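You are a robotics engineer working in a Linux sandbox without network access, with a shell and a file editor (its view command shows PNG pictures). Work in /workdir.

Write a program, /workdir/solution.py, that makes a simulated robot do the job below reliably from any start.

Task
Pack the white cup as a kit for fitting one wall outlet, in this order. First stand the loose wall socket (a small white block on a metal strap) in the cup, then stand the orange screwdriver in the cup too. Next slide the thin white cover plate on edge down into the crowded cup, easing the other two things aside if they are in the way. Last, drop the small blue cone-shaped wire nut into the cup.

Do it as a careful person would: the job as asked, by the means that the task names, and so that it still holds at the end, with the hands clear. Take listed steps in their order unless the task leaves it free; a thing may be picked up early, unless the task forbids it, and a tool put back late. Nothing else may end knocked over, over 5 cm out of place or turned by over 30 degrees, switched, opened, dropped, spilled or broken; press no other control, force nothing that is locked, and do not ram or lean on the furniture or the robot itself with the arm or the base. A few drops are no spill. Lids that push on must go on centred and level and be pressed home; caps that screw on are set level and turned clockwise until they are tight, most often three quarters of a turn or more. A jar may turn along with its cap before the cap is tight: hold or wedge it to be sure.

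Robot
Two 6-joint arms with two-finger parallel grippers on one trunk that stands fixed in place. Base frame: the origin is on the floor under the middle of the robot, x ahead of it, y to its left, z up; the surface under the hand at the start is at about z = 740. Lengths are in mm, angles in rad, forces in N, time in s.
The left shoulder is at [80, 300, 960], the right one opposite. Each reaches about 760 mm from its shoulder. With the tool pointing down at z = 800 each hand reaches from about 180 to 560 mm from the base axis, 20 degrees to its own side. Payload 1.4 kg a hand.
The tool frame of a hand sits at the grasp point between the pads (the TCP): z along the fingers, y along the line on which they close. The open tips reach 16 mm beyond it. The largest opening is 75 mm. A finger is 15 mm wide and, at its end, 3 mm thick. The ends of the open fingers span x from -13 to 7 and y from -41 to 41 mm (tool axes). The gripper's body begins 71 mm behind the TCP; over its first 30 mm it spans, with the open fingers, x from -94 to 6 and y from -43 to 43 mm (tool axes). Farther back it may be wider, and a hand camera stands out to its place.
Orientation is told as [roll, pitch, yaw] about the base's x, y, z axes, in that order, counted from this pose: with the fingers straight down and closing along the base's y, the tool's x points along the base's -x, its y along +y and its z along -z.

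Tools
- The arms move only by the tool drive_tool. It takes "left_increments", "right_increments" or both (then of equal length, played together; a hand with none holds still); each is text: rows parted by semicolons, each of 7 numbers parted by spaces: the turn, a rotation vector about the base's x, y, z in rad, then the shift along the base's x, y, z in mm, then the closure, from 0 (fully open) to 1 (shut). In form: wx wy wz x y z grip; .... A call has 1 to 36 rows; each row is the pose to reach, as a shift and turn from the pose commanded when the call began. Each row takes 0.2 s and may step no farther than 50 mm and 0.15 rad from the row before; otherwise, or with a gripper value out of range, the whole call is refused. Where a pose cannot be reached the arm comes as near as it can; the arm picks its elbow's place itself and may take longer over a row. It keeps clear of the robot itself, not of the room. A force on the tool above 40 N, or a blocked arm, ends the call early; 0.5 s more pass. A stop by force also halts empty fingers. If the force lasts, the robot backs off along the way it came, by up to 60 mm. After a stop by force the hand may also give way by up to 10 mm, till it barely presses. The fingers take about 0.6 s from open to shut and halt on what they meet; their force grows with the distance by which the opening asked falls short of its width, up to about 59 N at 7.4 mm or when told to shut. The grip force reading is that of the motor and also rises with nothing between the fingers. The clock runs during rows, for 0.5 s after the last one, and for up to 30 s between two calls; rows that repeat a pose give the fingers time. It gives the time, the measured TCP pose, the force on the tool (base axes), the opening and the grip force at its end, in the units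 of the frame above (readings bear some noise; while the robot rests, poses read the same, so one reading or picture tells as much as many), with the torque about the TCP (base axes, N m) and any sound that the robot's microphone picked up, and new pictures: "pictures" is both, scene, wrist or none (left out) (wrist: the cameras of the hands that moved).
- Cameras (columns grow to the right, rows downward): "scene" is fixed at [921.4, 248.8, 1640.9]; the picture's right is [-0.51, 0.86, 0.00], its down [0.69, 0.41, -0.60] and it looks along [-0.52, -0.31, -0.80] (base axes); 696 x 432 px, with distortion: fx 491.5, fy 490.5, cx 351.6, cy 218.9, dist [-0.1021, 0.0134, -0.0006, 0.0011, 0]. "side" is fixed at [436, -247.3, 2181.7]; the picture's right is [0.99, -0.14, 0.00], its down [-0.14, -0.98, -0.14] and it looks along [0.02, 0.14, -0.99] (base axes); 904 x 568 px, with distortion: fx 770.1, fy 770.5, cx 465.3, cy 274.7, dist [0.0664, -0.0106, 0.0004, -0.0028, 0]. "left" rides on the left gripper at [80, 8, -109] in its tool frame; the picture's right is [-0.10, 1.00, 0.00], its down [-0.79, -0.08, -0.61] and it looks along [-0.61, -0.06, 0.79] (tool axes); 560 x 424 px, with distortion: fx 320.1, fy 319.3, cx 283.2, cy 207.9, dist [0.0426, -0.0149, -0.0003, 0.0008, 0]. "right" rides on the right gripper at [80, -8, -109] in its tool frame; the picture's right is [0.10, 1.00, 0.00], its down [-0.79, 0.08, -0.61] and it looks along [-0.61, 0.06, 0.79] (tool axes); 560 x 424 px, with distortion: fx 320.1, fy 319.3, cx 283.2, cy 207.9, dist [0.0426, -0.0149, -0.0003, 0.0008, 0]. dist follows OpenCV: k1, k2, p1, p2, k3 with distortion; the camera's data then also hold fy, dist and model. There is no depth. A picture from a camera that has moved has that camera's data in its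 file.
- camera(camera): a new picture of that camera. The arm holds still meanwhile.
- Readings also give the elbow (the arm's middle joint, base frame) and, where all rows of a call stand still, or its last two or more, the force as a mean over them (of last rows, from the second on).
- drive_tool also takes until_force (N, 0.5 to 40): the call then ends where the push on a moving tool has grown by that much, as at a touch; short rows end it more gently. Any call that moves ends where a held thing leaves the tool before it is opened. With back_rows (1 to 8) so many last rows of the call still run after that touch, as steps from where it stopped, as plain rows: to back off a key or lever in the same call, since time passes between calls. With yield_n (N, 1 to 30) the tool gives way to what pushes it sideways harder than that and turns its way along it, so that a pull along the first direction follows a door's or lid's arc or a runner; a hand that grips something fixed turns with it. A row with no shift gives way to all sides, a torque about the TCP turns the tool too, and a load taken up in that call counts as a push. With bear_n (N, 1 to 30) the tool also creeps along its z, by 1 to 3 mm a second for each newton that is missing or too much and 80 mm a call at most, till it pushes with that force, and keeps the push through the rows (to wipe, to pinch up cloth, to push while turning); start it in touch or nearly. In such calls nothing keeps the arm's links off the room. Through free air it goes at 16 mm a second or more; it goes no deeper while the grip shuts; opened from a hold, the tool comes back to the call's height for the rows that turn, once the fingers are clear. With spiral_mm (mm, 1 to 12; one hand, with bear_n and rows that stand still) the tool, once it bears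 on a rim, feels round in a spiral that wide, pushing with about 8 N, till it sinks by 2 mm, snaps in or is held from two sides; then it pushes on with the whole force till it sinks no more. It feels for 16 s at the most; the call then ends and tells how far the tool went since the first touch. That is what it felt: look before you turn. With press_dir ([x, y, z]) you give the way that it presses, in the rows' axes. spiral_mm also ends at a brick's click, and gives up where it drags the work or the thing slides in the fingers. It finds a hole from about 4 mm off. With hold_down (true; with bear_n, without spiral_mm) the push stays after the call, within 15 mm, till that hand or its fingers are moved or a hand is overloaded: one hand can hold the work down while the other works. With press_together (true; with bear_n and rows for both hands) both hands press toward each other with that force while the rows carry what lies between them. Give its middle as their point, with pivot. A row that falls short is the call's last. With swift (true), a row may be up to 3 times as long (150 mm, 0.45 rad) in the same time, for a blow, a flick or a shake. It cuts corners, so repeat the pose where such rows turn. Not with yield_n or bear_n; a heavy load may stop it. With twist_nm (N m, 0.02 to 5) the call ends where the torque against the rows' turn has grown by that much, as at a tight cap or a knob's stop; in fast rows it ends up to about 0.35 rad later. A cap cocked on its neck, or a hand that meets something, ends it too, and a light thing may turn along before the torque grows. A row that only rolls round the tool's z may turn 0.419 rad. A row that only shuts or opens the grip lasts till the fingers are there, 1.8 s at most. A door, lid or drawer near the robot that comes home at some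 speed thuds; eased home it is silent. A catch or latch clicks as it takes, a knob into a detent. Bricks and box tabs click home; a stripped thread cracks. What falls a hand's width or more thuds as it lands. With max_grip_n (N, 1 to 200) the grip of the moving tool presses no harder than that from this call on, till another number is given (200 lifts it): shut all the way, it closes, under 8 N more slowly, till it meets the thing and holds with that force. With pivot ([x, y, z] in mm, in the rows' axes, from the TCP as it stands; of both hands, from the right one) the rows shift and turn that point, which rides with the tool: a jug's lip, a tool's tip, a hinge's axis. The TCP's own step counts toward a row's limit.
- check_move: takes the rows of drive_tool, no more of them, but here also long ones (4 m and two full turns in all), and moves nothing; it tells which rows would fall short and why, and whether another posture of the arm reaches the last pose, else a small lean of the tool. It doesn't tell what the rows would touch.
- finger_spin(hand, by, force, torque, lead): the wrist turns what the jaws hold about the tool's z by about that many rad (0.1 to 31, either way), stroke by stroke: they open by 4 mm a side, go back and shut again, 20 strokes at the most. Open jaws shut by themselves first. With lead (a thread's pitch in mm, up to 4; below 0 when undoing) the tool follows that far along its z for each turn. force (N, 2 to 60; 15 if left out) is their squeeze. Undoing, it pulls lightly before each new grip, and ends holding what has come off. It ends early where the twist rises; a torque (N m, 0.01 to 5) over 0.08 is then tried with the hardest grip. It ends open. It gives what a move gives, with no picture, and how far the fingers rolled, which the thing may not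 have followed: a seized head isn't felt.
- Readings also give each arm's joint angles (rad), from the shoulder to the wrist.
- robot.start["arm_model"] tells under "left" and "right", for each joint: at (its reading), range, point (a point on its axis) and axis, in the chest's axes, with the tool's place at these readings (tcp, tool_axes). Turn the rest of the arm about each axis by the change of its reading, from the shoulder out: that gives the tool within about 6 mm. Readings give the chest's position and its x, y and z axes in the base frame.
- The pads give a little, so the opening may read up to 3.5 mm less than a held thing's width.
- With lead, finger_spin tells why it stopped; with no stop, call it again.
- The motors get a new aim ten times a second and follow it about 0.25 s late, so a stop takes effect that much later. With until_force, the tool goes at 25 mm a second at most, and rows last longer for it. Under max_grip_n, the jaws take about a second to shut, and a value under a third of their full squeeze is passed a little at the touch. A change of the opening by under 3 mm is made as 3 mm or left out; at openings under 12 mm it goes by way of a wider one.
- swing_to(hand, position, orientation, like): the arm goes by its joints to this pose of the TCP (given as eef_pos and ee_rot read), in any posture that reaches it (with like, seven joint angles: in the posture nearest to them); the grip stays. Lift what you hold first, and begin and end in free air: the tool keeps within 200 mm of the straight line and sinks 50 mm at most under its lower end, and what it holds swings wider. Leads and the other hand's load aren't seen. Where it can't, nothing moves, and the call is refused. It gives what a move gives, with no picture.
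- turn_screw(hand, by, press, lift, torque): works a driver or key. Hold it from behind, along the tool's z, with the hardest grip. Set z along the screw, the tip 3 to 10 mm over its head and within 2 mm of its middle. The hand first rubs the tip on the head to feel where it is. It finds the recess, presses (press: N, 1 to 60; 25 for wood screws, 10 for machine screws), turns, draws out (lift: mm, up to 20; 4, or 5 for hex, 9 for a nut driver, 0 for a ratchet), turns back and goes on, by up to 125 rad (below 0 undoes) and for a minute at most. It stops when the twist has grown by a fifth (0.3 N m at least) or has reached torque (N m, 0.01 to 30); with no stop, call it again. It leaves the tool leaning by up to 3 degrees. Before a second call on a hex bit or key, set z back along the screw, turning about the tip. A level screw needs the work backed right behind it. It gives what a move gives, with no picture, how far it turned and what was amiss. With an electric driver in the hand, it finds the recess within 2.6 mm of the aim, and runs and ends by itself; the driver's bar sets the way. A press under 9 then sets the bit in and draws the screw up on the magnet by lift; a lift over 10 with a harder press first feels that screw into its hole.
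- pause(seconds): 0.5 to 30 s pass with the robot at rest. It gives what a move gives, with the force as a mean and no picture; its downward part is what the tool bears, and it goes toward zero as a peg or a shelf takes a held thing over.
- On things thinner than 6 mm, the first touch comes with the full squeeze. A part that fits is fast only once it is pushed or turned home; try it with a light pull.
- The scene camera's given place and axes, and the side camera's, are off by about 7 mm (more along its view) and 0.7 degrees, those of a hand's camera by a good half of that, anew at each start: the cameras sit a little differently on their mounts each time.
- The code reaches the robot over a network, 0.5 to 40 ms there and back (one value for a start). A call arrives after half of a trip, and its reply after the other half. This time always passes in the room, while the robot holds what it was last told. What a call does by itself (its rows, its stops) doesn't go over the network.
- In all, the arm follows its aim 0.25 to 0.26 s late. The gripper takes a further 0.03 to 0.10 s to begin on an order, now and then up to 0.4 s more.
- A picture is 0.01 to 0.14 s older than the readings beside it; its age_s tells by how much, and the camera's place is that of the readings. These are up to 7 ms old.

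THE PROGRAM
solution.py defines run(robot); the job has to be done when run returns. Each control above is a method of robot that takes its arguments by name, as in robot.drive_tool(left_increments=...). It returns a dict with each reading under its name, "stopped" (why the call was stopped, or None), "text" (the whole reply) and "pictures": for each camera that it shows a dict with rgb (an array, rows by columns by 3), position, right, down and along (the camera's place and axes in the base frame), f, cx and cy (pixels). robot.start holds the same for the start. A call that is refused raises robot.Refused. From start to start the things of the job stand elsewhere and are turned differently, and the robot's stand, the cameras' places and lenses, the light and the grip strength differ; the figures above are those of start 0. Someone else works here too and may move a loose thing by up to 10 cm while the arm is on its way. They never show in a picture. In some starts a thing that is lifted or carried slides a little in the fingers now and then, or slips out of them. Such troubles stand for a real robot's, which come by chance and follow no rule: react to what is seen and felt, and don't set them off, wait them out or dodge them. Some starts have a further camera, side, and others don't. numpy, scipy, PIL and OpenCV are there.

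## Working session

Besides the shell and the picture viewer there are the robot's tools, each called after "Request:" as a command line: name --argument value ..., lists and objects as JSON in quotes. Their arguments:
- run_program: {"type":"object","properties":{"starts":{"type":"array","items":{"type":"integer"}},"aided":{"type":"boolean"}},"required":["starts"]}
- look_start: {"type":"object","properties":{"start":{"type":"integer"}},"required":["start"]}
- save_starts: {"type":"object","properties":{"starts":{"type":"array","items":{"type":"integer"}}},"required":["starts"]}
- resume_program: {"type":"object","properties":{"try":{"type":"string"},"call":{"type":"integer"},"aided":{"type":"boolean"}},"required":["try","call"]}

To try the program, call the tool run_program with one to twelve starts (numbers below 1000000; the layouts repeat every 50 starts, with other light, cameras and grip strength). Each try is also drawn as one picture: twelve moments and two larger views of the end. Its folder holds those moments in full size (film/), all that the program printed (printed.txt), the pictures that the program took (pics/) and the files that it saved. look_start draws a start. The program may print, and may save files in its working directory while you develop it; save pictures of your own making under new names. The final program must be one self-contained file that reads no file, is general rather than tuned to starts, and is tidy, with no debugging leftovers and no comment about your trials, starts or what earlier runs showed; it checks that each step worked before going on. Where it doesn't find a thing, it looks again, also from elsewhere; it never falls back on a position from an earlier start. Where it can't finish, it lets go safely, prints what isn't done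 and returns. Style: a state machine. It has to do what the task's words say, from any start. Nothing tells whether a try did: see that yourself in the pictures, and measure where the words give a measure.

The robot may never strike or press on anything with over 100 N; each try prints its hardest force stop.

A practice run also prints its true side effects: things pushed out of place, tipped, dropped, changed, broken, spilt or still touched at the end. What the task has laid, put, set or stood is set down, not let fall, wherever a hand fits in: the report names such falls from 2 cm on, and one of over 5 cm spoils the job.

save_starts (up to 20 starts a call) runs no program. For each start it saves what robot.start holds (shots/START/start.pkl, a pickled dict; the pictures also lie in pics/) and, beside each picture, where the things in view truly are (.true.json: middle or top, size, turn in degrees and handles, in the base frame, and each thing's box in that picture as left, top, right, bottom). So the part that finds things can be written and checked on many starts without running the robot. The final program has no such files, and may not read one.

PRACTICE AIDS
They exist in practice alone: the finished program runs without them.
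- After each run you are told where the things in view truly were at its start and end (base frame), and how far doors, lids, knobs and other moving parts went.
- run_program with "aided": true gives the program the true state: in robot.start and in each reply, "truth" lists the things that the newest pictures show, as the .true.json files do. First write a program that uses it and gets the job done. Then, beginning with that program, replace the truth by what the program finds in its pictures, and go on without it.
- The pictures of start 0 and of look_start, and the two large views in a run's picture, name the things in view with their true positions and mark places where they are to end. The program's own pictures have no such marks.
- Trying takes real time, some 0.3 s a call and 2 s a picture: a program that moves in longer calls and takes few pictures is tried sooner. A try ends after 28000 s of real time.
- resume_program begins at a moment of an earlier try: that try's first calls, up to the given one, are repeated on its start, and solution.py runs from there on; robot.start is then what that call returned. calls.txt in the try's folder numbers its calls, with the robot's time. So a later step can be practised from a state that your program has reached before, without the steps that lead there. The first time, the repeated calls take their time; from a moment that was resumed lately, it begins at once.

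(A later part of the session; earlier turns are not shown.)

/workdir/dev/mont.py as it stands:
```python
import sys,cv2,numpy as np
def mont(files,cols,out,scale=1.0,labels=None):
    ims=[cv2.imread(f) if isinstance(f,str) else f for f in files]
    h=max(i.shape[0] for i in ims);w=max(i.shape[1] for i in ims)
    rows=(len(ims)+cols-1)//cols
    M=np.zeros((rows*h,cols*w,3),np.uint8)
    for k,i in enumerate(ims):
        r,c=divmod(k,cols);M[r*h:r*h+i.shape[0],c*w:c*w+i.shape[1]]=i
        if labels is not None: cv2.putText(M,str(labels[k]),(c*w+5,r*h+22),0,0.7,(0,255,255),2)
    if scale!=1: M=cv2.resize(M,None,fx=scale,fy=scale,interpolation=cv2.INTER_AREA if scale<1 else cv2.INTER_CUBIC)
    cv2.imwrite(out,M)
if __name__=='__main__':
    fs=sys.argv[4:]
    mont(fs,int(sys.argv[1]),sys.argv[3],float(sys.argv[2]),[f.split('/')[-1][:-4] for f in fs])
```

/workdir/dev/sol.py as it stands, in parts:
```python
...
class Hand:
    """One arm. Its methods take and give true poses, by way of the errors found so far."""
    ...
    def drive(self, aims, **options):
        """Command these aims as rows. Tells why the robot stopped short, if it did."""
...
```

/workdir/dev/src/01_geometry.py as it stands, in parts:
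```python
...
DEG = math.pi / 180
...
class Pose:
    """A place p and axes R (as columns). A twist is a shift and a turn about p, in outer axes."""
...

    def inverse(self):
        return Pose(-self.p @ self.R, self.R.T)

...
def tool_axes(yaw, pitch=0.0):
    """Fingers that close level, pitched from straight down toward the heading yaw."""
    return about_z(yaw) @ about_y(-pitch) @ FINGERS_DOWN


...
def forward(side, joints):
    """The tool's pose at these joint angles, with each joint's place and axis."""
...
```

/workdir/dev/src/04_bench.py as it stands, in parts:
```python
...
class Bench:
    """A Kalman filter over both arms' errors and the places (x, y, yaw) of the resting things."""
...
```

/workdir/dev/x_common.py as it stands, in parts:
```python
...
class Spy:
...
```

```bash
cd /workdir; cat dev/src/04_bench.py dev/src/05_hand.py dev/src/06_plan.py
```

```text
# ------------------------------------------------------------------------- what is known so far

# An arm's errors: six joint offsets, a shift of the whole arm, and how much it droops.
ERROR_MEAN = np.r_[np.zeros(6), 2.0, 0.0, 3.5, 0.06]
ERROR_SPREAD = np.r_[np.array([0.6, 0.7, 0.6, 2.6, 1.8, 2.3]) * DEG, 3.0, 3.0, 3.0, 0.05]
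LOOK_NOISE = np.diag([0.9, 0.9, 0.9, 0.3 * DEG, 0.3 * DEG, 0.3 * DEG]) ** 2
HOME_LEVERS = {side: jacobian(*forward(side, inverse(side, Pose([395, 300 * s, 885],
                                                                FINGERS_DOWN))[0]))[:3]
               for side, s in SIDES.items()}


class Bench:
    """A Kalman filter over both arms' errors and the places (x, y, yaw) of the resting things."""

    def __init__(self):
        self.slots = {side: np.arange(10) + 10 * k for k, side in enumerate(SIDES)}
        self.slots.update({name: np.arange(3) + 20 + 3 * k for k, name in enumerate(SHAPES)})
        self.state = np.r_[ERROR_MEAN, ERROR_MEAN, np.zeros(3 * len(SHAPES))]
        self.covariance = np.diag(np.r_[ERROR_SPREAD, ERROR_SPREAD, np.ones(3 * len(SHAPES))] ** 2)
        self.known = set()
        self.clutter = []

    def errors(self, side, joints):
        """What the joints' readings lack, and the shift of the whole arm."""
        error = self.state[self.slots[side]]
        return (error[:6] + error[9] * droop(*forward(side, joints)),
                error[6:9] - HOME_LEVERS[side] @ error[:6])

    def true_pose(self, side, read):
        joints = inverse(side, read)[0]
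        offsets, shift = self.errors(side, joints)
        return forward(side, joints + offsets)[0] + shift

    def joints_for(self, side, pose):
        """The joint readings that put the tool truly at a pose, and their margin of reach."""
        offsets, shift = self.errors(side, inverse(side, pose)[0])
        joints, margin = inverse(side, pose + -shift)
        joints = joints - offsets
        return joints, min(margin + 0.03, (joints - JOINT_RANGE[:, 0]).min(),
                           (JOINT_RANGE[:, 1] - joints).min()) if margin > 0 else margin

    def pose(self, name):
        x, y, yaw = self.state[self.slots[name]]
        return Pose([x, y, SHAPES[name].height], about_z(yaw))

    def put(self, name, pose, spread=20.0):
        """Take it that a thing lies about here, whatever was known of it."""
        slot = self.slots[name]
        self.state[slot] = *pose.p[:2], bearing(pose.R[:, 0])
        self.covariance[slot, :] = self.covariance[:, slot] = 0
        self.covariance[slot, slot] = np.array([spread, spread, spread / 50]) ** 2
        self.known.add(name)

    def observe(self, name, sighting, side, read):
        """Take in a hand camera's sighting. Tells whether it suits a thing at rest on the table."""
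        before = self.state.copy(), self.covariance.copy(), set(self.known)
        if name in self.known and self.update(name, sighting, side, read, 30):
            return True
        self.put(name, sighting.pose, 40.0)
        if self.update(name, sighting, side, read, 45):
            return True
        self.state, self.covariance, self.known = before
        return False

    def update(self, name, sighting, side, read, gate):
        slot, seen = self.slots[name], sighting.pose
        yaw = self.state[slot[2]]
        if SHAPES[name].repeat:
            period = SHAPES[name].repeat
            self.state[slot[2]] += period * round((bearing(seen.R[:, 0]) - yaw) / period)
        tool, points, axes = forward(side, inverse(side, read)[0])
        levers = jacobian(tool, points, axes)
        effect = np.c_[levers, np.eye(6, 3), levers @ droop(tool, points, axes)]
        effect[:3, :6] -= HOME_LEVERS[side]
        carry = carry_twist(tool.p, seen.p)
        design = np.zeros((6, len(self.state)))
        design[:, self.slots[side]] = -carry @ effect
        design[[0, 1, 5], slot] = 1
        surprise = self.pose(name).twist_to(seen)
        noise = 2 * sighting.covariance + carry @ LOOK_NOISE @ carry.T
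        expected = design @ self.covariance @ design.T + noise
        misfit = surprise @ np.linalg.solve(expected, surprise)
        if misfit > gate:
            return False
        expected += noise * max(0.0, misfit / 10 - 1)
        gain = self.covariance @ design.T @ np.linalg.inv(expected)
        self.state += gain @ surprise
        self.covariance -= gain @ design @ self.covariance
        self.covariance = (self.covariance + self.covariance.T) / 2
        return True


# --------------------------------------------------------------------------------------- hands

FULL_OPENING = 75.0


class Dropped(Trouble):
    """What a hand held is no longer in it."""


class Load:
    """A thing in a hand, with its pose in the tool's axes."""

    def __init__(self, name, pose):
        self.name, self.pose = name, pose

    def corners(self):
        length, width, top = SHAPES[self.name].half
        if self.name == 'screwdriver':
            slices = [(-102, 14, 14), (-50, 17, 17), (5, 13, 13), (55, 3, 3), (102, 3, 3)]
        else:
            slices = [(x * length, width, top / 2) for x in (-1, 0, 1)]
        return self.pose @ [[x, a * y, b * z] for x, y, z in slices for a in (-1, 1) for b in (-1, 1)]


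class Hand:
    """One arm. Its methods take and give true poses, by way of the errors found so far."""

    def __init__(self, robot, side, bench):
        self.robot, self.side, self.bench = robot, side, bench
        self.take_readings(robot.start)
        self.aim = self.read            # the pose last commanded, as the readings would give it
        self.lead = np.zeros(6)         # how far the aim has to lead the goal, against friction
        self.closure = 0.0
        self.load = None
        self.picture = robot.start['pictures'][side]
        self.given_mount = self.read.inverse() @ camera_pose(self.picture)
        self.mount, self.mount_errors = self.given_mount, []
        self.refine_mount(self.picture)

    def take_readings(self, reply):
        roll, pitch, yaw = reply[self.side + '_ee_rot']
        self.read = Pose(reply[self.side + '_eef_pos'],
                         about_z(yaw) @ about_y(pitch) @ about_x(roll) @ FINGERS_DOWN)
        self.opening = reply[self.side + '_opening']

    @property
    def pose(self):
        return self.bench.true_pose(self.side, self.read)

    def margin(self, pose):
        return self.bench.joints_for(self.side, pose)[1]

    def as_read(self, pose):
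        return forward(self.side, self.bench.joints_for(self.side, pose)[0])[0]

    # --- seeing

    def refine_mount(self, picture):
        """Find how the camera truly sits from where it sees the open fingers."""
        view, fingers = View(picture, self.mount), finger_outline(self.opening)
        guess = Pose()
        if len(self.mount_errors) < 3:
            guess = slide(view, lambda eye: fingers, [guess], 11, 10)
        seen = fit(view, lambda eye: fingers, guess, (6, 6, 6, 0.2, 0.2, 0.2))
        if seen.score > 0.65:
            self.mount_errors.append(self.given_mount.twist_to(seen.pose.inverse() @ self.mount))
            self.mount = self.given_mount.twisted(np.median(self.mount_errors, axis=0))

    def shade(self, camera, tool, load=True):
        """Leave out of a picture what the gripper and its load hide."""
        for hull in gripper_hulls(self.opening):
            camera.blind(tool @ hull)
        if load and self.load:
            camera.blind(tool @ self.load.corners())
        return camera

    def shoot(self):
        self.picture = self.robot.camera(camera=self.side)['pictures'][self.side]
        self.read = camera_pose(self.picture) @ self.given_mount.inverse()
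        if self.opening > 50 and not self.load and len(self.mount_errors) < 7:
            self.refine_mount(self.picture)

    def view(self):
        """The last picture, placed in the room."""
        return self.shade(View(self.picture, self.pose @ self.mount), self.pose)

    def own_view(self):
        """The last picture, placed in the tool's axes."""
        return self.shade(View(self.picture, self.mount), Pose(), load=False)

    # --- moving

    def drive(self, aims, **options):
        """Command these aims as rows. Tells why the robot stopped short, if it did."""
        for first in range(0, len(aims), 36):
            batch = aims[first:first + 36]
            twists = [self.aim.twist_to(aim) for aim in batch]
            rows = '; '.join(' '.join('%.4f' % v for v in (*t[3:], *t[:3], self.closure))
                             for t in twists)
            reply = self.robot.drive_tool(**{self.side + '_increments': rows}, **options)
            self.take_readings(reply)
            self.aim = batch[-1]
            if reply['stopped']:
                self.aim, self.lead = self.read, np.zeros(6)
                return reply['stopped']
        return None

    def follow(self, goals, step=40.0, **options):
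        """Pass through goals (as read), in rows of at most a step."""
        aims = [self.aim]
        for goal in goals:
            start = aims[-1]
            twist = start.twist_to(goal.twisted(self.lead))
            count = max(1, math.ceil(max(norm(twist[:3]) / step, norm(twist[3:]) / 0.13)))
            aims += [start.twisted(twist * k / count) for k in range(1, count + 1)]
        return self.drive(aims[1:], **options)

    def move(self, *poses, step=15.0, **options):
        """Go through poses in straight lines."""
        return self.follow([self.as_read(pose) for pose in poses], step, **options)

    def settle(self, pose, tolerance=1.0, tries=4):
        """Lead the aim until the soft joints have come to a pose. Gives the distance left."""
        goal = self.as_read(pose)
        for attempt in range(tries + 1):
            error = self.read.twist_to(goal)
            miss = max(norm(error[:3]), 60 * norm(error[3:]))
            if miss <= tolerance or attempt == tries:
                return miss
            self.lead = goal.twist_to(self.aim) + error * (0.9 if attempt == 0 else 0.7)
            if self.follow([goal]):
                return miss

    def set_fingers(self, opening, force=None):
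        self.closure = 1 - opening / FULL_OPENING
        self.drive([self.aim] * (6 if force else 3), **({'max_grip_n': force} if force else {}))


# ------------------------------------------------------------------------------------ planning

MIN_MARGIN = 0.04       # least distance of a joint from its limit
LOW_CLUTTER = 34.0      # how high unseen things on the table are taken to stand


def lattice(xs, ys, zs):
    return np.array(list(itertools.product(xs, ys, zs)), float)


GRIPPER_BODY = np.vstack([lattice((-94, -69, -44, -19, 6), (-43, -15, 15, 43), (-71, -101)),
                          lattice((-76, -44, -12), (-30, 30), (-130, -165)),
                          lattice((-140, -108), (-30, 0, 30), (-135, -195)),
                          lattice((67, 93), (-21, 21), (-105, -135)),
                          lattice((10, 38), (0,), (-118,))])
FINGER = np.array([[7, 0, 16], [-4, 0, 16], [7, 3, 14], [-4, 3, 14], [7.5, 4, 0], [-13, 3, 2],
                   [8, 6, -14], [-28, 5, -15], [8, 14, -35], [-46, 8, -35], [8, 23, -56],
                   [-30, 23, -56], [-60, 23, -56], [-85, 23, -56]])


def finger_points(opening):
    return np.vstack([FINGER * [1, s, 1] + [0, s * opening / 2, 0] for s in (1, -1)])


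class Block:
    """An upright obstacle whose footprint is a rectangle with a border."""

    def __init__(self, pose, length, width, border, top):
        self.pose, self.half, self.border, self.top = pose, np.array([length, width]), border, top

    def gap(self, points):
        local = np.abs((points - self.pose.p) @ self.pose.R[:, :2]) - self.half
        level = np.linalg.norm(np.maximum(local, 0), axis=-1) + np.minimum(local.max(-1), 0)
        return np.maximum(level - self.border, points[..., 2] - self.top).min()


CHEST = Block(Pose([0, 0, 0]), 125, 420, 0, 935)


def thing_block(name, pose):
    length, width, top = SHAPES[name].half
    if length == width:
        return Block(pose, 0, 0, length, TABLE + top)
    return Block(pose, length, width, 0, TABLE + top)


def gap(blocks, points):
    return min(block.gap(points) for block in blocks)


def hand_gap(blocks, pose, opening, load=None):
    """How far a gripper and its load are from the obstacles and, near enough, from the table."""
    points = np.vstack([GRIPPER_BODY, finger_points(opening)] + ([load.corners()] if load else []))
    points = pose @ points
    return min(gap(blocks, points), points[:, 2].min() - TABLE - LOW_CLUTTER)


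def joint_path(side, stops):
    """Poses along even sweeps of the joints from each stop to the next."""
    joints = [inverse(side, stop)[0] for stop in stops]
    path = []
    for a, b in zip(joints, joints[1:]):
        count = max(2, math.ceil(max(np.abs(b - a) / [0.05, 0.06, 0.08, 0.11, 0.11, 0.12])))
        path += [forward(side, a + (b - a) * k / count)[0] for k in (*range(1, count + 1), count)]
    return path


def perch(side, point):
    """A high, half-folded pose that faces a point."""
    yaw = outward(side, point)
    return Pose(shoulder(side) + heading(yaw) * 400 + UP * 135, tool_axes(yaw, 40 * DEG))


def route(hand, goal, blocks):
    """The plainest path to a goal that keeps clear of the obstacles, or else the clearest."""
    start, side = hand.pose, hand.side

    def clearance(pose):
        return hand_gap(blocks, pose, hand.opening, hand.load)

    def raised(pose):
        back = -heading(outward(side, pose.p))
        return [[]] + [[pose + shift] for shift in (UP * 60, UP * 40 + back * 70, UP * 130,
                                                    UP * 130 + back * 90)
                       if hand.margin(pose + shift) > 0]

    ways = [first + last for first in raised(start) for last in raised(goal)]
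    ways.sort(key=len)
    ways += [way[:1] + [perch(side, start.p), perch(side, goal.p)] + way[1:] for way in ways]
    wanted = min(25.0, clearance(start) - 3, clearance(goal) - 3)
    best = None
    for way in ways:
        path = joint_path(side, [start] + way + [goal])
        least = min(clearance(pose) for pose in path)
        if least >= wanted:
            return path
        if best is None or least > best[0]:
            best = least, path
    return best[1]


def viewpoints(hand, points, blocks, distance, steep=(35, 90), near=None):
    """Tool poses from which a hand's camera sees these points, the best first."""
    camera = hand.shade(Camera(hand.picture, hand.mount), Pose())
    target, side = points.mean(0), hand.side
    near_joints = inverse(side, near or hand.pose)[0]
    ranked = []
    for swing, slope, pitch, yaw, scale in itertools.product(
            (-50, -25, 0, 25, 50), (20, 30, 40, 50, 60, 72, 85), (-45, -30, -15, 0, 15, 30, 45, 60),
            (-28, 0, 28), (1.0, 1.35)):
        if not steep[0] <= slope <= steep[1]:
            continue
        azimuth = outward(side, target) + swing * DEG
        eye = target + distance * scale * (UP * math.sin(slope * DEG)
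                                           - heading(azimuth) * math.cos(slope * DEG))
        axes = tool_axes(azimuth + yaw * DEG, pitch * DEG)
        pose = Pose(eye - axes @ hand.mount.p, axes)
        local = pose.inverse() @ points
        share = camera.shows(local).mean()
        if share > 0.5:
            joints, margin = inverse(side, pose)
            if margin > 0.06:
                off_middle = norm(camera.project(local.mean(0)) - camera.middle + [0, 70]) / 300
                ranked.append((3 * share - scale - 0.3 * off_middle
                               - 0.25 * norm(joints - near_joints), pose))
    for _, pose in sorted(ranked, key=lambda item: -item[0]):
        if hand.margin(pose) > MIN_MARGIN and hand_gap(blocks, pose, hand.opening, hand.load) > 25:
            yield pose


def grasp_pose(along, above, slant):
    """The tool in a thing's axes; the fingers make the angle slant with the thing's x."""
    return Pose([along, 0, above], about_y(slant - math.pi / 2) @ np.diag([1.0, -1.0, -1.0]))
```

```bash
cd /workdir; cat dev/x_common.py dev/x1.py dev/show.py dev/build.py
```

```text
# ===== practice only =====
import pickle, os
np.set_printoptions(precision=1, suppress=True, linewidth=200)
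TN={'wash cup':'cup','brush cup':'cup','unfitted wall receptacle':'socket','cross screwdriver':'screwdriver','outlet cover plate':'plate','wire nut':'nut'}
class Spy:
    def __init__(s,robot):
        s.rb=robot;s.start=robot.start;s.Refused=robot.Refused;s.log=[('start',{},robot.start)];s.T={};s.raw={};s.note(robot.start);s.last=robot.start
    def note(s,r):
        for t in r.get('truth') or []:
            if t['name'] not in TN: continue
            c=t.get('centre',t.get('top'));n=TN[t['name']]
            if n=='nut' and 753.5<c[2]<757 and c[0]>590 and c[1]>240 and t.get('tilt',0)<2: continue
            s.raw[n]=t;s.T[n]=Pose([c[0],c[1],RIM if n=='cup' else c[2]],about_z((t['yaw']+(90 if n in('plate','socket') else 0))*DEG))
    def __getattr__(s,k):
        def f(**kw):
            r=getattr(s.rb,k)(**kw);s.log.append((k,kw,r));s.note(r)
            if 'clock' in r: s.last=r
            if r.get('stopped'): print('   STOP',len(s.log)-1,r['stopped'])
            return r
        return f
    def tell(s,tag,*names):
        s.camera(camera='side' if 'side' in s.start['pictures'] else 'scene')
        if not s.raw: return
        for n in names:
            t=s.raw[n];c=np.array(t.get('centre',t.get('top')))
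            print('   T',tag,n,c if n=='cup' else c-np.r_[s.T['cup'].p[:2],0],'yaw',t['yaw'],'tilt',t.get('tilt'),t.get('foot_top_z'))
    def save(s): pickle.dump(s.log,open('log.pkl','wb'))

def travel(hand,goal,blocks):
    path=route(hand,goal,blocks);hand.lead=np.zeros(6)
    return hand.follow([hand.as_read(p) for p in path],45)
def blocks_of(B,skip=()):
    return [CHEST]+[thing_block(n,B.pose(n)) for n in B.known if n not in skip]
def look(hand,B,name,spy,win=130):
    hand.shoot();P=B.pose(name).p[:2];v=hand.view()
    S=find(v,name,np.array([P-win,P+win]))
    if not S or S[0].score<.6: print('   look miss',name,S and S[0].score);return False
    pre=S[0].pose.p-B.pose(name).p;ok=B.observe(name,S[0],hand.side,hand.read)
    print('   look',name,'%.2f %.2f'%(S[0].score,S[0].share),ok,'pre',pre,'vs truth',B.pose(name).p-spy.T[name].p);return ok
def extent(B,name,extra=0):
    a,b,top=SHAPES[name].half
    X=B.pose(name)@lattice((-a-extra,0,a+extra),(-b-extra,0,b+extra),(0,))
    if name=='cup': X=B.pose(name)@np.vstack([CUP_RIM[40::4,:3],lattice((-30,30),(-30,30),(-70,))])
    return X
def inhand(hand,spread=(4,2,4,3,6,3)):
    hand.shoot();v=hand.own_view();L=hand.load;ol=SHAPES[L.name].outline
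    g=slide(v,ol,[L.pose.turned_about(np.zeros(3),about_y(a*DEG)) for a in(0,-6,6)],5,5)
    S=fit(v,ol,g,spread);t=L.pose.twist_to(S.pose)
    print('   inhand %.2f %.2f'%(S.score,S.share),t[:3],np.degrees(t[3:]),'open',hand.opening)
    if S.score>.55: L.pose=S.pose
def pick(hand,B,spy,name,along,above,opening,force,slants):
    c=[]
    for flip in(0,1):
        for sl in slants:
            G=Pose(R=about_z(flip*math.pi))@grasp_pose(along,above(sl*DEG),sl*DEG);g=B.pose(name)@G
            c.append((min(hand.margin(g),hand.margin(g+UP*70),.15)-.001*abs(sl-slants[0]),flip,sl,G))
    m,flip,sl,G=max(c,key=lambda x:x[0]);print('grasp',name,m,flip,sl)
    F=Pose(R=about_z(flip*math.pi))
    hand.closure=1-opening/75
    g=B.pose(name)@G;u=(B.pose(name)@F).R[:,0]
    travel(hand,g+UP*70+u*25,blocks_of(B));look(hand,B,name,spy)
    g=B.pose(name)@G;hand.move(g+UP*30);hand.settle(g+UP*30,2);look(hand,B,name,spy,20)
    g=B.pose(name)@G;hand.move(g+UP*10,step=8);print('   settle',hand.settle(g+UP*10,.8));hand.move(g,step=4);print('   settle',hand.settle(g,.8,2),hand.pose.twist_to(g)[:3])
    hand.set_fingers(0,force);print('   closed',hand.opening,spy.last[hand.side+'_finger_force'])
    hand.load=Load(name,hand.pose.inverse()@B.pose(name)@F);B.known.discard(name)
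    hand.move(g+UP*30,g+UP*70);inhand(hand)
def run(robot):
    spy=Spy(robot)
    try: job(spy)
    finally: spy.save()
def job(spy):
    B=Bench();L=Hand(spy,'left',B)
    for n in SHAPES: B.put(n,spy.T[n])
    for n in('plate','socket'):
        travel(L,next(viewpoints(L,extent(B,n,30),blocks_of(B),230)),blocks_of(B));look(L,B,n,spy)
    travel(L,next(viewpoints(L,extent(B,'cup'),blocks_of(B),230,(30,50))),blocks_of(B));look(L,B,'cup',spy)
    pick(L,B,spy,'socket',-48.5,lambda s:12.5,45,30,(70,74,66))
    yaw=outward('left',B.pose('cup').p)
    def socket_at(a,h,lean):
        C=Pose(B.pose('cup').p,about_z(yaw));R=about_y(lean*DEG)@np.array([[0,0,-1.],[0,-1,0],[-1,0,0]])
        return C@Pose([a,0,FLOOR-RIM+h],R)@Pose([-52,0,-7.2])@L.load.pose.inverse()
    travel(L,next(viewpoints(L,extent(B,'cup'),blocks_of(B),230,(20,50),socket_at(4,122,0))),blocks_of(B));look(L,B,'cup',spy)
    travel(L,socket_at(4,125,0),blocks_of(B));L.settle(socket_at(4,125,0),2);inhand(L);spy.tell('hover','socket','cup')
    L.move(socket_at(5,60,1),socket_at(11,12,3));L.settle(socket_at(11,12,3));spy.tell('low','socket','cup')
    L.move(socket_at(12,0,3),step=4);print(L.settle(socket_at(12,0,3),1,2));spy.tell('down','socket','cup');L.shoot()
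    L.set_fingers(28);L.load=None;spy.tell('released','socket','cup')
    p=L.pose;L.move(p+UP*25-p.R[:,2]*10,p+UP*50-p.R[:,2]*60);spy.tell('away','socket','cup');L.set_fingers(75)
    travel(L,next(viewpoints(L,extent(B,'cup'),blocks_of(B),200,(50,90))),blocks_of(B));look(L,B,'cup',spy)
    pick(L,B,spy,'plate',-50,lambda s:-3+.7+16*math.sin(s)+4*math.cos(s),75,30,(72,76,68))
    def plate_at(a,h,lean=0):
        C=Pose(B.pose('cup').p,about_z(yaw));R=about_y(lean*DEG)@np.array([[0,0,-1.],[0,-1,0],[-1,0,0]])
        return C@Pose([a,0,FLOOR-RIM+h],R)@Pose([-57,0,0])@L.load.pose.inverse()
    travel(L,next(viewpoints(L,extent(B,'cup'),blocks_of(B),230,(20,50),plate_at(0,122))),blocks_of(B));look(L,B,'cup',spy)
    travel(L,plate_at(-2,125),blocks_of(B));L.settle(plate_at(-2,125),2);inhand(L);L.move(plate_at(-2,112));L.settle(plate_at(-2,112));spy.tell('hover','plate','cup')
    for h in(80,40,15,5,0):
        L.move(plate_at(-2,h),step=8);print(h,L.settle(plate_at(-2,h),1,1),L.pose.twist_to(plate_at(-2,h))[:3],spy.last['left_ft_force']);spy.tell('h%d'%h,'plate','socket','cup')
    inhand(L);L.set_fingers(75);L.load=None
    p=L.pose;L.move(p+UP*25-p.R[:,2]*10,p+UP*50-p.R[:,2]*60);spy.tell('away','plate','socket','cup')
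    travel(L,next(viewpoints(L,extent(B,'cup'),blocks_of(B),200,(50,90))),blocks_of(B));look(L,B,'cup',spy)
import sys,pickle;sys.path.insert(0,'/workdir/dev')
from mont import mont
import numpy as np,cv2
run=sys.argv[1];L=pickle.load(open(run+'/log.pkl','rb'))
if len(sys.argv)==2:
    for i,(k,kw,r) in enumerate(L):
        if k=='drive_tool':
            h='left' if 'left_increments' in kw else 'right';t=kw[h+'_increments'].split(';')
            print(i,h[0],len(t),np.round(np.array(t[-1].split(),float)[3:],1),r[h+'_eef_pos'],r[h+'_ft_force'],r[h+'_opening'],r['stopped'] or '')
        else: print(i,k,kw)
else:
    idx=list(map(int,sys.argv[2].split(',')));sc=float(sys.argv[3]) if len(sys.argv)>3 else .7
    ims=[np.ascontiguousarray((255*(list(L[i][2]['pictures'].values())[0]['rgb'][:,:,::-1]/255)**.8).astype(np.uint8)) for i in idx]
    mont(ims,min(len(idx),int(sys.argv[4]) if len(sys.argv)>4 else 3),'/workdir/dev/m1.png',sc,idx)
import glob,sys
def source(): return ''.join(open(f).read() for f in sorted(glob.glob('/workdir/dev/src/*.py')))
def build(extra='',out='/workdir/solution.py'): open(out,'w').write(source()+extra)
if __name__=='__main__':
    build(''.join(open(f).read() for f in sys.argv[1:]))
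    build('','/workdir/dev/sol.py')
```

```bash
cd /workdir; cat dev/lay.py dev/plan0.py dev/truths.py dev/mont.py; python3 dev/lay.py; ls runs/007_start22 runs/007_start22/pics | head -60
```

```text
import sys;sys.path.insert(0,'/workdir/dev')
from lib import *
from truths import truth
for s in range(40):
    T=truth(s)
    f=lambda k,o=0:'%s %4d %4d %4d'%(k[:3],T[k][0][0],T[k][0][1],(np.degrees(T[k][1])+o+180)%360-180) if k in T else k[:3]+' ?'
    c=T['cup'][0]
    print('%2d'%s,'cup %d %d r%d'%(c[0],c[1],np.hypot(c[0]-60,c[1]-300)),'|',f('socket',90),'|',f('plate',90),'|',f('driver'),'|',f('nut')[:13],'|',f('tape')[:13])
import sys,pickle,time;sys.path.insert(0,'/workdir/dev')
import build;build.build('','/workdir/dev/sol.py')
from sol import *
from truths import truth
np.set_printoptions(precision=2,suppress=True,linewidth=200)
def grasp(x,z,phi,lean=0): return Pose([x,0,z],about_x(lean)@about_y(phi-90*DEG).T.T@np.array([[1,0,0],[0,-1,0],[0,0,-1.]]))
G=grasp(0,0,60*DEG);print(G.R.T@[1,0,0])
print('insertion pitch range by r (z=850..975)')
for r in range(400,740,30):
    print(r,[ (lambda L:(L[0],L[-1]) if L else None)([p for p in range(30,100) if all(inverse('left',Pose([60+r,300,z],tool_axes(0,p*DEG)))[1]>.07 for z in zs)]) for zs in((848,975),(900,1030))])
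for n,key,x,z in(('socket','socket',-44,0),('plate','plate',-50,12)):
    out=[]
    for s in range(40):
        T=truth(s);P,y=T[key];best=-9;best2=-9
        for flip in(0,1):
            O=Pose(P,about_z(y+math.pi/2+flip*math.pi))
            for phi in(65,70,75,80):
                g=O@grasp(x,z,phi*DEG);best=max(best,min(inverse('left',g)[1],inverse('left',g+UP*70)[1]))
            for h in SIDES:
              for phi in range(65,135,5):
                for xx in(-20,0,20):
                    g=O@grasp(xx,z,phi*DEG);best2=max(best2,min(inverse(h,g)[1],inverse(h,g+UP*70)[1]))
        out.append((s,best,best2))
    print(n,'direct',sum(o[1]>.07 for o in out),[o[0] for o in out if o[1]>.07],'no shift grasp',[(o[0],round(o[2],2)) for o in out if o[2]<.1])
import pickle,json,glob,numpy as np
NM={'wash cup':'cup','brush cup':'cup','unfitted wall receptacle':'socket','cross screwdriver':'driver','outlet cover plate':'plate','wire nut':'nut','flagging tape':'tape','laser level':'laser'}
def pick(things,T=None):
    T={} if T is None else T
    for t in things:
        if t['name']=='wire nut' and t['centre'][2]>753.5 and t['centre'][2]<757 and t['centre'][0]>590 and t['centre'][1]>240: continue
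        if t['name'] in NM: T[NM[t['name']]]=(np.array(t.get('centre',t.get('top'))),np.radians(t['yaw']))
    return T
def truth(s):
    T={}
    for f in glob.glob(f'/workdir/shots/{s}/pics/*.true.json'): pick(json.load(open(f))['things'],T)
    return T
import sys,cv2,numpy as np
def mont(files,cols,out,scale=1.0,labels=None):
    ims=[cv2.imread(f) if isinstance(f,str) else f for f in files]
    h=max(i.shape[0] for i in ims);w=max(i.shape[1] for i in ims)
    rows=(len(ims)+cols-1)//cols
    M=np.zeros((rows*h,cols*w,3),np.uint8)
    for k,i in enumerate(ims):
        r,c=divmod(k,cols);M[r*h:r*h+i.shape[0],c*w:c*w+i.shape[1]]=i
        if labels is not None: cv2.putText(M,str(labels[k]),(c*w+5,r*h+22),0,0.7,(0,255,255),2)
    if scale!=1: M=cv2.resize(M,None,fx=scale,fy=scale,interpolation=cv2.INTER_AREA if scale<1 else cv2.INTER_CUBIC)
    cv2.imwrite(out,M)
if __name__=='__main__':
    fs=sys.argv[4:]
    mont(fs,int(sys.argv[1]),sys.argv[3],float(sys.argv[2]),[f.split('/')[-1][:-4] for f in fs])
 0 cup 685 -1 r693 | soc  534  245  179 | pla  466  -64    3 | dri  498 -368   60 | nut  539   88 | tap  510 -208
 1 cup 617 90 r595 | soc  572  374  -24 | pla  398   94  -26 | dri  479 -243  -73 | nut  375  205 | tap  510  -60
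 2 cup 612 130 r577 | soc  488  303  -35 | pla  397   82  -18 | dri  392 -214  161 | nut  469  193 | tap  460  -45
 3 cup 559 162 r517 | soc  539  317  162 | pla  376  163  -29 | dri  402 -210  152 | nut  357  253 | tap  460   -7
 4 cup 448 171 r408 | soc  424  350   -4 | pla  289   11  -98 | dri  348 -294   24 | nut  398  301 | tap  410  -58
 5 cup 580 70 r568 | soc  514  179   23 | pla  366    3   27 | dri  448 -369   77 | nut  457   17 | tap  460 -190
 6 cup 536 234 r480 | soc  495  473   30 | pla  370  183  -57 | dri  517 -177 -113 | nut  372  381 | tap  460   36
 7 cup 645 90 r621 | soc  435  319  120 | pla  482   47   76 | dri  481 -330   91 | nut  322  178 | tap  490 -140
 8 cup 591 68 r579 | soc  512  386  -85 | pla  445   66 -153 | dri  401 -158  107 | nut  586  206 | tap  510  -79
 9 cup 608 188 r559 | soc  297  400  138 | pla  302  151   29 | dri  350 -265  135 | nut  512  258 | tap  410   18
10 cup 578 115 r550 | soc  490  397   89 | pla  390   41  169 | dri  396 -301   30 | nut  541  232 | tap  460 -101
11 cup 653 136 r615 | soc  460  399  -82 | pla  357   64    0 | dri  378 -304  -50 | nut  319  318 | tap  460  -34
12 cup 635 239 r578 | soc  374  423 -112 | pla  477  138  -83 | dri  458 -288    4 | nut  455  318 | tap  510  -31
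13 cup 476 349 r418 | soc  391  567  125 | pla  331  221   52 | dri  321 -116   82 | nut  441  256 | tap  410   67
14 cup 653 162 r608 | soc  413  332  -23 | pla  510  114  -96 | dri  488 -232   69 | nut  499  387 | tap  510  -27
15 cup 601 232 r545 | soc  423  449   82 | pla  421  221   46 | dri  453 -271  -66 | nut  379  329 | tap  510    0
16 cup 602 354 r544 | soc  424  437   62 | pla  451  280   80 | dri  507 -173  -83 | nut  502  403 | tap  510   57
17 cup 485 -8 r524 | soc  450  227  155 | pla  315   95  166 | dri  345 -298   97 | nut  466  106 | tap  475 -140
18 cup 538 46 r541 | soc  443  379 -169 | pla  401   50  118 | dri  348 -326  117 | nut  373  208 | tap  460 -142
19 cup 670 54 r657 | soc  472  331 -103 | pla  486  -61  -11 | dri  392 -251  -92 | nut  534   35 | tap  560 -190
20 cup 625 133 r589 | soc  430  485 -173 | pla  477  211 -161 | dri  402  -66   -7 | nut  462  365 | tap  460   46
21 cup 578 -8 r602 | soc  400  292   91 | pla  382   40   44 | dri  356 -317  -23 | nut  284  181 | tap  453 -140
22 cup 530 104 r509 | soc  363  234   -7 | pla  420  133   88 | dri  399 -299  137 | nut  545  185 | tap  460  -94
23 cup 534 83 r521 | soc  340  413   88 | pla  295  262  114 | dri  376 -110   12 | nut  444  380 | tap  410   38
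24 cup 647 60 r634 | soc  562  230  134 | pla  458   35    9 | dri  411 -227   89 | nut  391  300 | tap  513  -90
25 cup 528 103 r507 | soc  377  227   50 | pla  344  -67   79 | dri  372 -338 -136 | nut  435   47 | tap  460  -90
26 cup 674 -34 r698 | soc  450  314 -150 | pla  419  -84  -93 | dri  421 -300 -138 | nut  428  121 | tap  544 -140
27 cup 625 -124 r706 | soc  339   69  -19 | pla  356  -87   84 | dri  393 -353 -168 | nut  387  165 | tap  460 -220
28 cup 541 165 r499 | soc  423  373   18 | pla  405  220   80 | dri  423 -229 -110 | nut  328  322 | tap  460   12
29 cup 567 57 r562 | soc  496  353   21 | pla  382   34  -28 | dri  332 -272   -1 | nut  477  127 | tap  476 -140
30 cup 602 161 r559 | soc  423  382  128 | pla  345   65 -102 | dri  332 -136  -99 | nut  424  163 | tap  460  -37
31 cup 569 266 r510 | soc  351  385  -30 | pla  365  181   21 | dri  425 -211    3 | nut  433  321 | tap  460   -8
32 cup 609 -64 r658 | soc  539  176 -165 | pla  391   -4 -173 | dri  377 -342  -29 | nut  518   42 | tap  460 -190
33 cup 672 43 r663 | soc  628  365 -119 | pla  500   16  133 | dri  532 -282  170 | nut  489  192 | tap  568 -140
34 cup 537 219 r483 | soc  520  511  -22 | pla  342  150  106 | dri  348 -230   89 | nut  415  295 | tap  460   31
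35 cup 491 100 r475 | soc  459  255   59 | pla  452  -10    0 | dri  444 -241   93 | nut  623  181 | tap  542 -140
36 cup 482 147 r448 | soc  482  450 -140 | pla  356  124   11 | dri  338  -37 -109 | nut  372  216 | tap  460   11
37 cup 509 117 r484 | soc  410  219 -177 | pla  332  -20 -174 | dri  486 -282    8 | nut  354  155 | tap  483 -140
38 cup 562 122 r532 | soc  411  223    0 | pla  359   50  105 | dri  318 -368  -88 | nut  434  116 | tap  410  -88
39 cup 550 84 r535 | soc  386  219   84 | pla  339  -78   88 | dri  320 -304   48 | nut  445  180 | tap  449 -140
runs/007_start22:
calls.txt
film
film.png
log.pkl
pics
printed.txt
solution.py

runs/007_start22/pics:
000_left.json
000_left.png
000_right.json
000_right.png
000_scene.json
000_scene.png
000_side.json
000_side.png
002_left.json
002_left.png
005_left.json
005_left.png
007_left.json
007_left.png
010_left.json
010_left.png
013_left.json
013_left.png
026_left.json
026_left.png
029_left.json
029_left.png
034_left.json
034_left.png
035_side.json
035_side.png
042_side.json
042_side.png
046_side.json
046_side.png
047_left.json
047_left.png
050_side.json
050_side.png
```

View /workdir/start0/pics/000_scene.png

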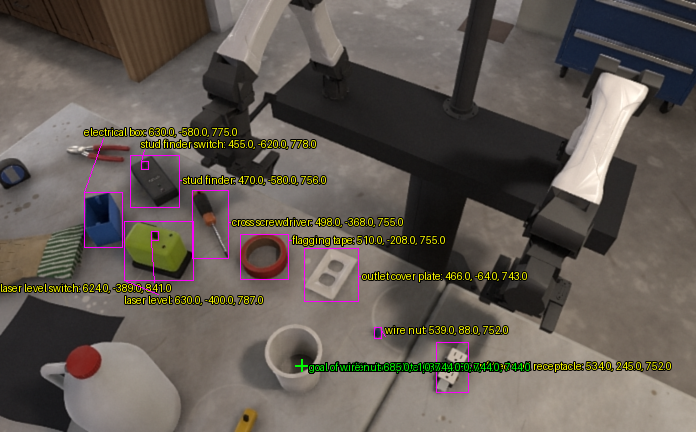

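View /workdir/start0/pics/000_side.png

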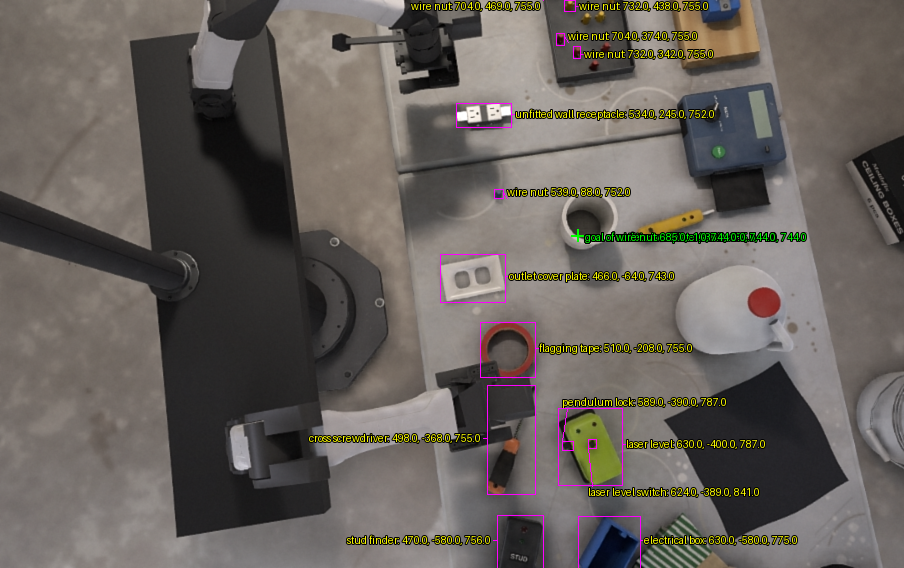

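```bash
cd /workdir; cat dev/t_kp.py; python3 dev/t_kp.py runs/007_start22 1 | head -60; python3 - <<'E'
import pickle
L=pickle.load(open('/workdir/runs/007_start22/log.pkl','rb'))
print(L[12][2]['text'])
print(L[12][2].keys())
E
```

```text
import sys,pickle,time;sys.path.insert(0,'/workdir/dev')
from sol import *
np.set_printoptions(precision=2,suppress=True,linewidth=200)
def rd(r,h):
    a,b,c=r[h+'_ee_rot'];return Pose(r[h+'_eef_pos'],about_z(c)@about_y(b)@about_x(a)@FINGERS_DOWN)
L=pickle.load(open(sys.argv[1]+'/log.pkl','rb'));h='left';aim=rd(L[0][2],h);qp=inverse(h,aim)[0];X=[];Y=[]
for i,(k,kw,r) in enumerate(L):
    if k!='drive_tool' or h+'_increments' not in kw: continue
    rows=[np.array(t.split(),float) for t in kw[h+'_increments'].split(';')];t=rows[-1];a0=aim
    aim=aim.twisted(np.r_[t[3:6],t[:3]]);qa=inverse(h,aim)[0];q=inverse(h,rd(r,h))[0]
    J=jacobian(*forward(h,q));tau=J.T@np.r_[np.array(r[h+'_ft_force'])/1000,r[h+'_moment']]
    X.append(qa-q);Y.append(tau)
    if len(sys.argv)>2: print(i,'lag',np.degrees(qa-q),'moved',np.degrees(q-qp),'tau',tau)
    qp=q
X=np.array(X);Y=np.array(Y)
for j in range(6):
    c=np.polyfit(X[:,j],Y[:,j],1);print(j,'kp',-c[0],'zero at',np.degrees(-c[1]/c[0]),'res',np.std(Y[:,j]-np.polyval(c,X[:,j])))
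1 lag [ 0.28  0.46  0.14 -0.04 -0.05  0.2 ] moved [ 17.51   7.63   1.9  -11.52  -0.34  20.71] tau [-0.29 -0.56 -0.42 -0.01 -0.12 -0.1 ]
3 lag [ 0.17 -0.67  0.35  0.05 -0.15 -0.3 ] moved [ 14.44  -5.61  11.05   7.76 -13.6  -77.76] tau [ 0.02 -0.04 -0.94 -0.82  0.02 -0.09]
5 lag [-0.2   0.04  0.51 -0.56  0.44  0.18] moved [-17.48  11.11 -39.43   3.09  37.52   2.02] tau [ 0.34 -0.26 -0.61 -0.46  0.14 -0.02]
7 lag [-0.22  0.74  0.01  0.62 -0.41  0.3 ] moved [ -2.39   8.22   9.01  14.34 -23.65  57.48] tau [ 0.26 -0.32  0.07  0.32  0.2   0.01]
9 lag [-0.33  0.64 -0.4  -0.54 -0.15 -0.37] moved [-0.62  9.25 -7.14 -0.61 -0.05 -0.01] tau [0.37 0.75 1.75 1.38 0.2  0.05]
10 lag [-0.32  0.33  0.04 -0.78 -0.22 -0.57] moved [-0.31  0.89 -0.82 -0.24 -0.05 -0.13] tau [0.19 0.89 2.31 1.88 0.1  0.03]
12 lag [-0.18  0.63  0.31 -0.44 -0.26 -0.35] moved [-0.14  1.8   0.48 -3.25  0.03 -0.12] tau [ 0.31 -0.42  0.28  0.6   0.17  0.07]
13 lag [-0.06  0.25  0.27 -0.08 -0.2  -0.07] moved [-0.02  0.41  0.7  -0.36 -0.19 -0.3 ] tau [0.13 0.21 0.78 0.7  0.11 0.03]
14 lag [ 0.   -0.04  0.36 -0.04 -0.23  0.1 ] moved [ 0.03  0.01 -0.05  0.21  0.07  0.03] tau [ 0.11 -0.12 -0.32 -0.28  0.11  0.05]
15 lag [-0.1  -0.27  0.36  0.08 -0.07  0.11] moved [ 0.18 -0.04  0.06 -0.01 -0.17  0.17] tau [ 0.05 -0.13 -1.05 -1.06 -0.02 -0.11]
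16 lag [-0.12 -0.49  0.08  0.13 -0.    0.1 ] moved [-0.03 -0.02  0.31  0.06  0.04  0.07] tau [-0.23  0.23  0.29  0.11 -0.14 -0.1 ]
17 lag [-0.06  0.62  0.22 -0.38  0.03  0.09] moved [-0.07  0.01  0.11 -0.87 -0.03  0.  ] tau [ 0.01 -0.4  -0.13  0.19 -0.03 -0.07]
18 lag [-0.01  0.82 -0.02 -0.06  0.05  0.12] moved [-0.02  0.52  0.11 -0.69  0.11 -0.02] tau [0.19 1.04 2.64 2.1  0.03 0.03]
19 lag [ 0.04  0.63 -0.04  0.07  0.11  0.11] moved [-0.02  0.38 -0.15  0.06 -0.03  0.03] tau [ 0.14 -0.18 -0.02  0.14  0.04  0.04]
20 lag [-0.04  0.52  0.02  0.01  0.12 -0.02] moved [ 0.08  0.11 -0.05  0.06 -0.01  0.13] tau [ 0.22 -0.41  0.25  0.49  0.11 -0.02]
21 lag [ 0.02 -1.04 -0.48  0.92  0.1   0.06] moved [-0.06 -5.32 -3.14  9.6   0.02 -0.07] tau [-0.42  0.8   0.3  -0.29 -0.23 -0.04]
23 lag [ 0.19  0.41  0.44 -0.68 -0.49  0.25] moved [  6.9  -31.56  33.21 -47.14 -11.83  16.74] tau [ 0.24 -0.68 -0.67 -0.23  0.07  0.01]
25 lag [ 0.06  0.59 -0.01 -1.18  0.02 -0.18] moved [  4.7   -8.18  21.26 -57.46  11.11 -21.25] tau [ 0.17 -0.54 -0.46 -0.17  0.04  0.06]
26 lag [ 0.26  0.37  0.01 -1.73 -0.1  -0.02] moved [-0.15  0.76 -0.05 -0.51  0.14 -0.32] tau [ 0.12 -0.3   0.9   0.43  0.02  0.07]
27 lag [ 0.16  0.3  -0.06 -1.06 -0.04 -0.07] moved [ 0.25 -0.03  0.09 -1.14 -0.14  0.15] tau [-0.28 -0.36 -0.39 -0.12 -0.07 -0.04]
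30 lag [ 0.01  0.69 -0.91 -0.87  0.12 -0.07] moved [  0.15  18.41   1.84 -16.96  -0.17   0.  ] tau [-0.27 -0.3   1.25  0.45 -0.12 -0.05]
31 lag [-0.14  0.55 -0.74 -0.55  0.26 -0.06] moved [-0.02  0.33 -0.84  0.16  0.02 -0.01] tau [-0.05  0.22  1.24  0.44 -0.01 -0.01]
32 lag [-0.17  0.46 -0.64 -0.37  0.4  -0.06] moved [-0.08  0.01 -0.03  0.07 -0.03  0.01] tau [-0.13 -0.37  0.23  0.03 -0.04 -0.02]
33 lag [-0.15  0.41 -0.57 -0.49  0.   -0.09] moved [-0.07 -0.04  0.03  0.33  0.53  0.03] tau [-0.25  0.84  0.46  0.31 -0.09 -0.04]
34 lag [-0.16  0.29 -0.55 -0.4   0.05 -0.12] moved [ 0.    0.06  0.04 -0.12 -0.29  0.  ] tau [ 0.21 -0.21  0.14 -0.01  0.11 -0.  ]
36 lag [-0.1   1.08 -0.37  0.47 -0.11 -0.11] moved [-0.06  1.52 -0.36 -3.    0.16 -0.01] tau [ 0.26 -1.52 -0.41 -0.37  0.07  0.01]
37 lag [-0.03  1.47 -0.12  1.67 -0.26 -0.03] moved [-0.02  0.24 -0.07 -0.35 -0.05 -0.09] tau [ 0.61 -1.04  0.99  0.08  0.12  0.12]
38 lag [-0.19  1.56  0.19  2.91 -0.07 -0.08] moved [ 0.21  0.27 -0.17 -0.34 -0.3   0.1 ] tau [-0.18 -1.95 -0.36 -0.51 -0.04 -0.02]
41 lag [-0.15  1.03  0.2   1.99 -0.14 -0.11] moved [-0.04  0.53 -0.01  0.93  0.07  0.03] tau [-0.2  -1.01  0.19 -0.08 -0.03  0.  ]
0 kp 21.731945070242155 zero at 0.0984053591607636 res 0.2347749372247537
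1 kp 38.59747938013878 zero at 0.11155876486022129 res 0.5612701094789334
2 kp 58.10473264096929 zero at 0.2338636375465058 res 0.8037993653840098
3 kp 11.294223374983527 zero at 0.8672736944871123 res 0.657190916152888
4 kp 10.120700052611276 zero at 0.09242315979494961 res 0.09734083650647031
5 kp 4.234806712757115 zero at -0.10829064939606456 res 0.053417799327746554
clock: 20.9
left_eef_pos: [414.4, 230.3, 778.9]
left_ee_rot: [0.007, 0.324, -0.152]
left_ft_force: [-1.8, -0.6, 2.1]
left_moment: [0.0, 0.0, 0.03]
left_opening: 45.0
left_finger_force: 0.1
left_joint angles: [0.188, 1.042, 0.0, 1.176, 1.246, 1.566, 0.035]
left_elbow: [303.9, 253.9, 1093.0]
right_eef_pos: [398.4, -299.6, 885.1]
right_ee_rot: [-0.005, -0.007, 0.009]
right_ft_force: [0.3, 0.5, -0.3]
right_moment: [-0.01, 0.01, -0.02]
right_opening: 75.0
right_finger_force: 0.1
right_joint angles: [0.003, 0.466, 0.0, 1.628, 1.042, 1.576, -0.005]
right_elbow: [199.0, -299.0, 1196.1]
left joints allow a turn about the tool's z of: [2.094, -2.094]
chest position: [0.1, 0.1, 959.9]
chest axes: [[1.0, 0.0, 0.0], [0.0, 1.0, 0.0], [0.0, 0.0, 1.0]]
dict_keys(['stopped', 'text', 'clock', 'left_eef_pos', 'left_ee_rot', 'left_ft_force', 'left_moment', 'left_opening', 'left_finger_force', 'left_joint angles', 'left_elbow', 'right_eef_pos', 'right_ee_rot', 'right_ft_force', 'right_moment', 'right_opening', 'right_finger_force', 'right_joint angles', 'right_elbow', "left joints allow a turn about the tool's z of", 'chest position', 'chest axes', 'truth', 'pictures'])
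```

```bash
cd /workdir; python3 - <<'E'
import re
p='dev/src/01_geometry.py';s=open(p).read()
s=s.replace('''    def inverse(self):
        return Pose(-self.p''','''    def __sub__(self, shift):
        return Pose(self.p - shift, self.R)

    def inverse(self):
        return Pose(-self.p''')
open(p,'w').write(s)
p='dev/src/04_bench.py';s=open(p).read()
s=s.replace("pose + -shift","pose - shift");open(p,'w').write(s)
E
cat > dev/x2.py <<'E'

def run(robot):
    spy=Spy(robot);rng=np.random.default_rng(0)
    B=Bench();L=Hand(spy,'left',B)
    FR=np.array([0.2,0.5,0.3,0.4,0.2,0.25])*DEG
    def go(q0,q1,n,lead,hold=0):
        L.drive([forward('left',q0+(q1-q0)*k/n+lead)[0] for k in list(range(1,n+1))+[n]*hold])
    def rq(): return inverse('left',L.read)[0]
    out=[]
    for base in(Pose([420,260,830],tool_axes(0,10*DEG)),Pose([600,230,930],tool_axes(-.1,75*DEG))):
        q0=inverse('left',base)[0];go(rq(),q0,14,0)
        for k in range(45):
            amp=rng.choice([.15,.4,1.,2.])*DEG
            q=rq();g=q+rng.normal(size=6)*amp-.2*(q-q0);w=np.sign(g-q)
            go(q,g,2 if amp<1.5*DEG else 3,w*FR)
            q1=rq();jr=np.array(spy.last['left_joint angles'])[[0,1,3,4,5,6]]
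            L.drive([L.aim]);q2=rq()
            out.append((q,g,w*FR,q1,q2,jr))
    pickle.dump(np.array(out),open('moves.pkl','wb'))
E
python3 dev/build.py dev/x_common.py dev/x2.py
```

```text
(no output)
```

Request:
run_program --starts '[22]' --aided true

```text
start 22: the program ran to its end; ended at 159 s after 182 calls; force stops 0; side effects: none; picture: runs/008_start22/film.png
truly, at the start (base frame, mm): unfitted wall receptacle middle [363.0, 234.0, 752.0], turned -97.0 degrees; wash cup top [530.0, 104.0, 744.0], turned -5.0 degrees; cross screwdriver middle [399.0, -299.0, 755.0], turned 137.0 degrees; outlet cover plate middle [420.0, 133.0, 743.0], turned -2.0 degrees; wire nut middle [545.0, 185.0, 752.0], turned -107.0 degrees; laser level switch middle [574.0, -389.0, 841.0], turned to -0.0 degrees (shut 0.0, open 44.0); laser level middle [580.0, -400.0, 787.0], turned -75.0 degrees; flagging tape middle [460.0, -94.0, 755.0], turned -90.0 degrees; brush cup middle [530.0, 104.0, 795.0], turned -5.0 degrees; wire nut middle [654.0, 374.0, 755.0], turned -97.0 degrees; stud finder middle [420.0, -580.0, 756.0], turned 70.0 degrees; wire nut middle [682.0, 342.0, 755.0], turned -87.0 degrees; stud finder switch middle [405.0, -620.0, 778.0], turned to -0.0 degrees (shut 0.0, open 44.0); wire nut middle [654.0, 469.0, 755.0], turned -180.0 degrees; wire nut middle [710.0, 311.0, 755.0], turned -171.0 degrees; wire nut middle [682.0, 438.0, 755.0], turned -175.0 degrees
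truly, at the end (base frame, mm): unfitted wall receptacle middle [363.0, 234.0, 752.0], turned -97.0 degrees; wash cup top [530.0, 104.0, 744.0], turned -5.0 degrees; cross screwdriver middle [399.0, -299.0, 755.0], turned 137.0 degrees; outlet cover plate middle [420.0, 133.0, 743.0], turned -2.0 degrees; wire nut middle [545.0, 185.0, 752.0], turned -107.0 degrees; laser level switch middle [574.0, -389.0, 841.0], turned to -0.0 degrees (shut 0.0, open 44.0); brush cup middle [530.0, 104.0, 795.0], turned -5.0 degrees; wire nut middle [682.0, 342.0, 755.0], turned -87.0 degrees; laser level middle [580.0, -400.0, 787.0], turned -75.0 degrees; wire nut middle [710.0, 311.0, 755.0], turned -171.0 degrees; wire nut middle [654.0, 374.0, 755.0], turned -97.0 degrees; flagging tape middle [460.0, -94.0, 755.0], turned -90.0 degrees; wire nut middle [738.0, 342.0, 755.0], turned 7.0 degrees; parts tray middle [710.0, 390.0, 754.0], turned -90.0 degrees; wire nut middle [710.0, 406.0, 755.0], turned -173.0 degrees; wire nut middle [682.0, 438.0, 755.0], turned -175.0 degrees
truly, parts that move: laser level switch turns from 0 (shut) to 44 (open) degrees: -0 at the start, -0 to -0 on the way, -0 at the end; stud finder switch turns from 0 (shut) to 44 (open) degrees: -0 at the start, -0 to -0 on the way, -0 at the end
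```

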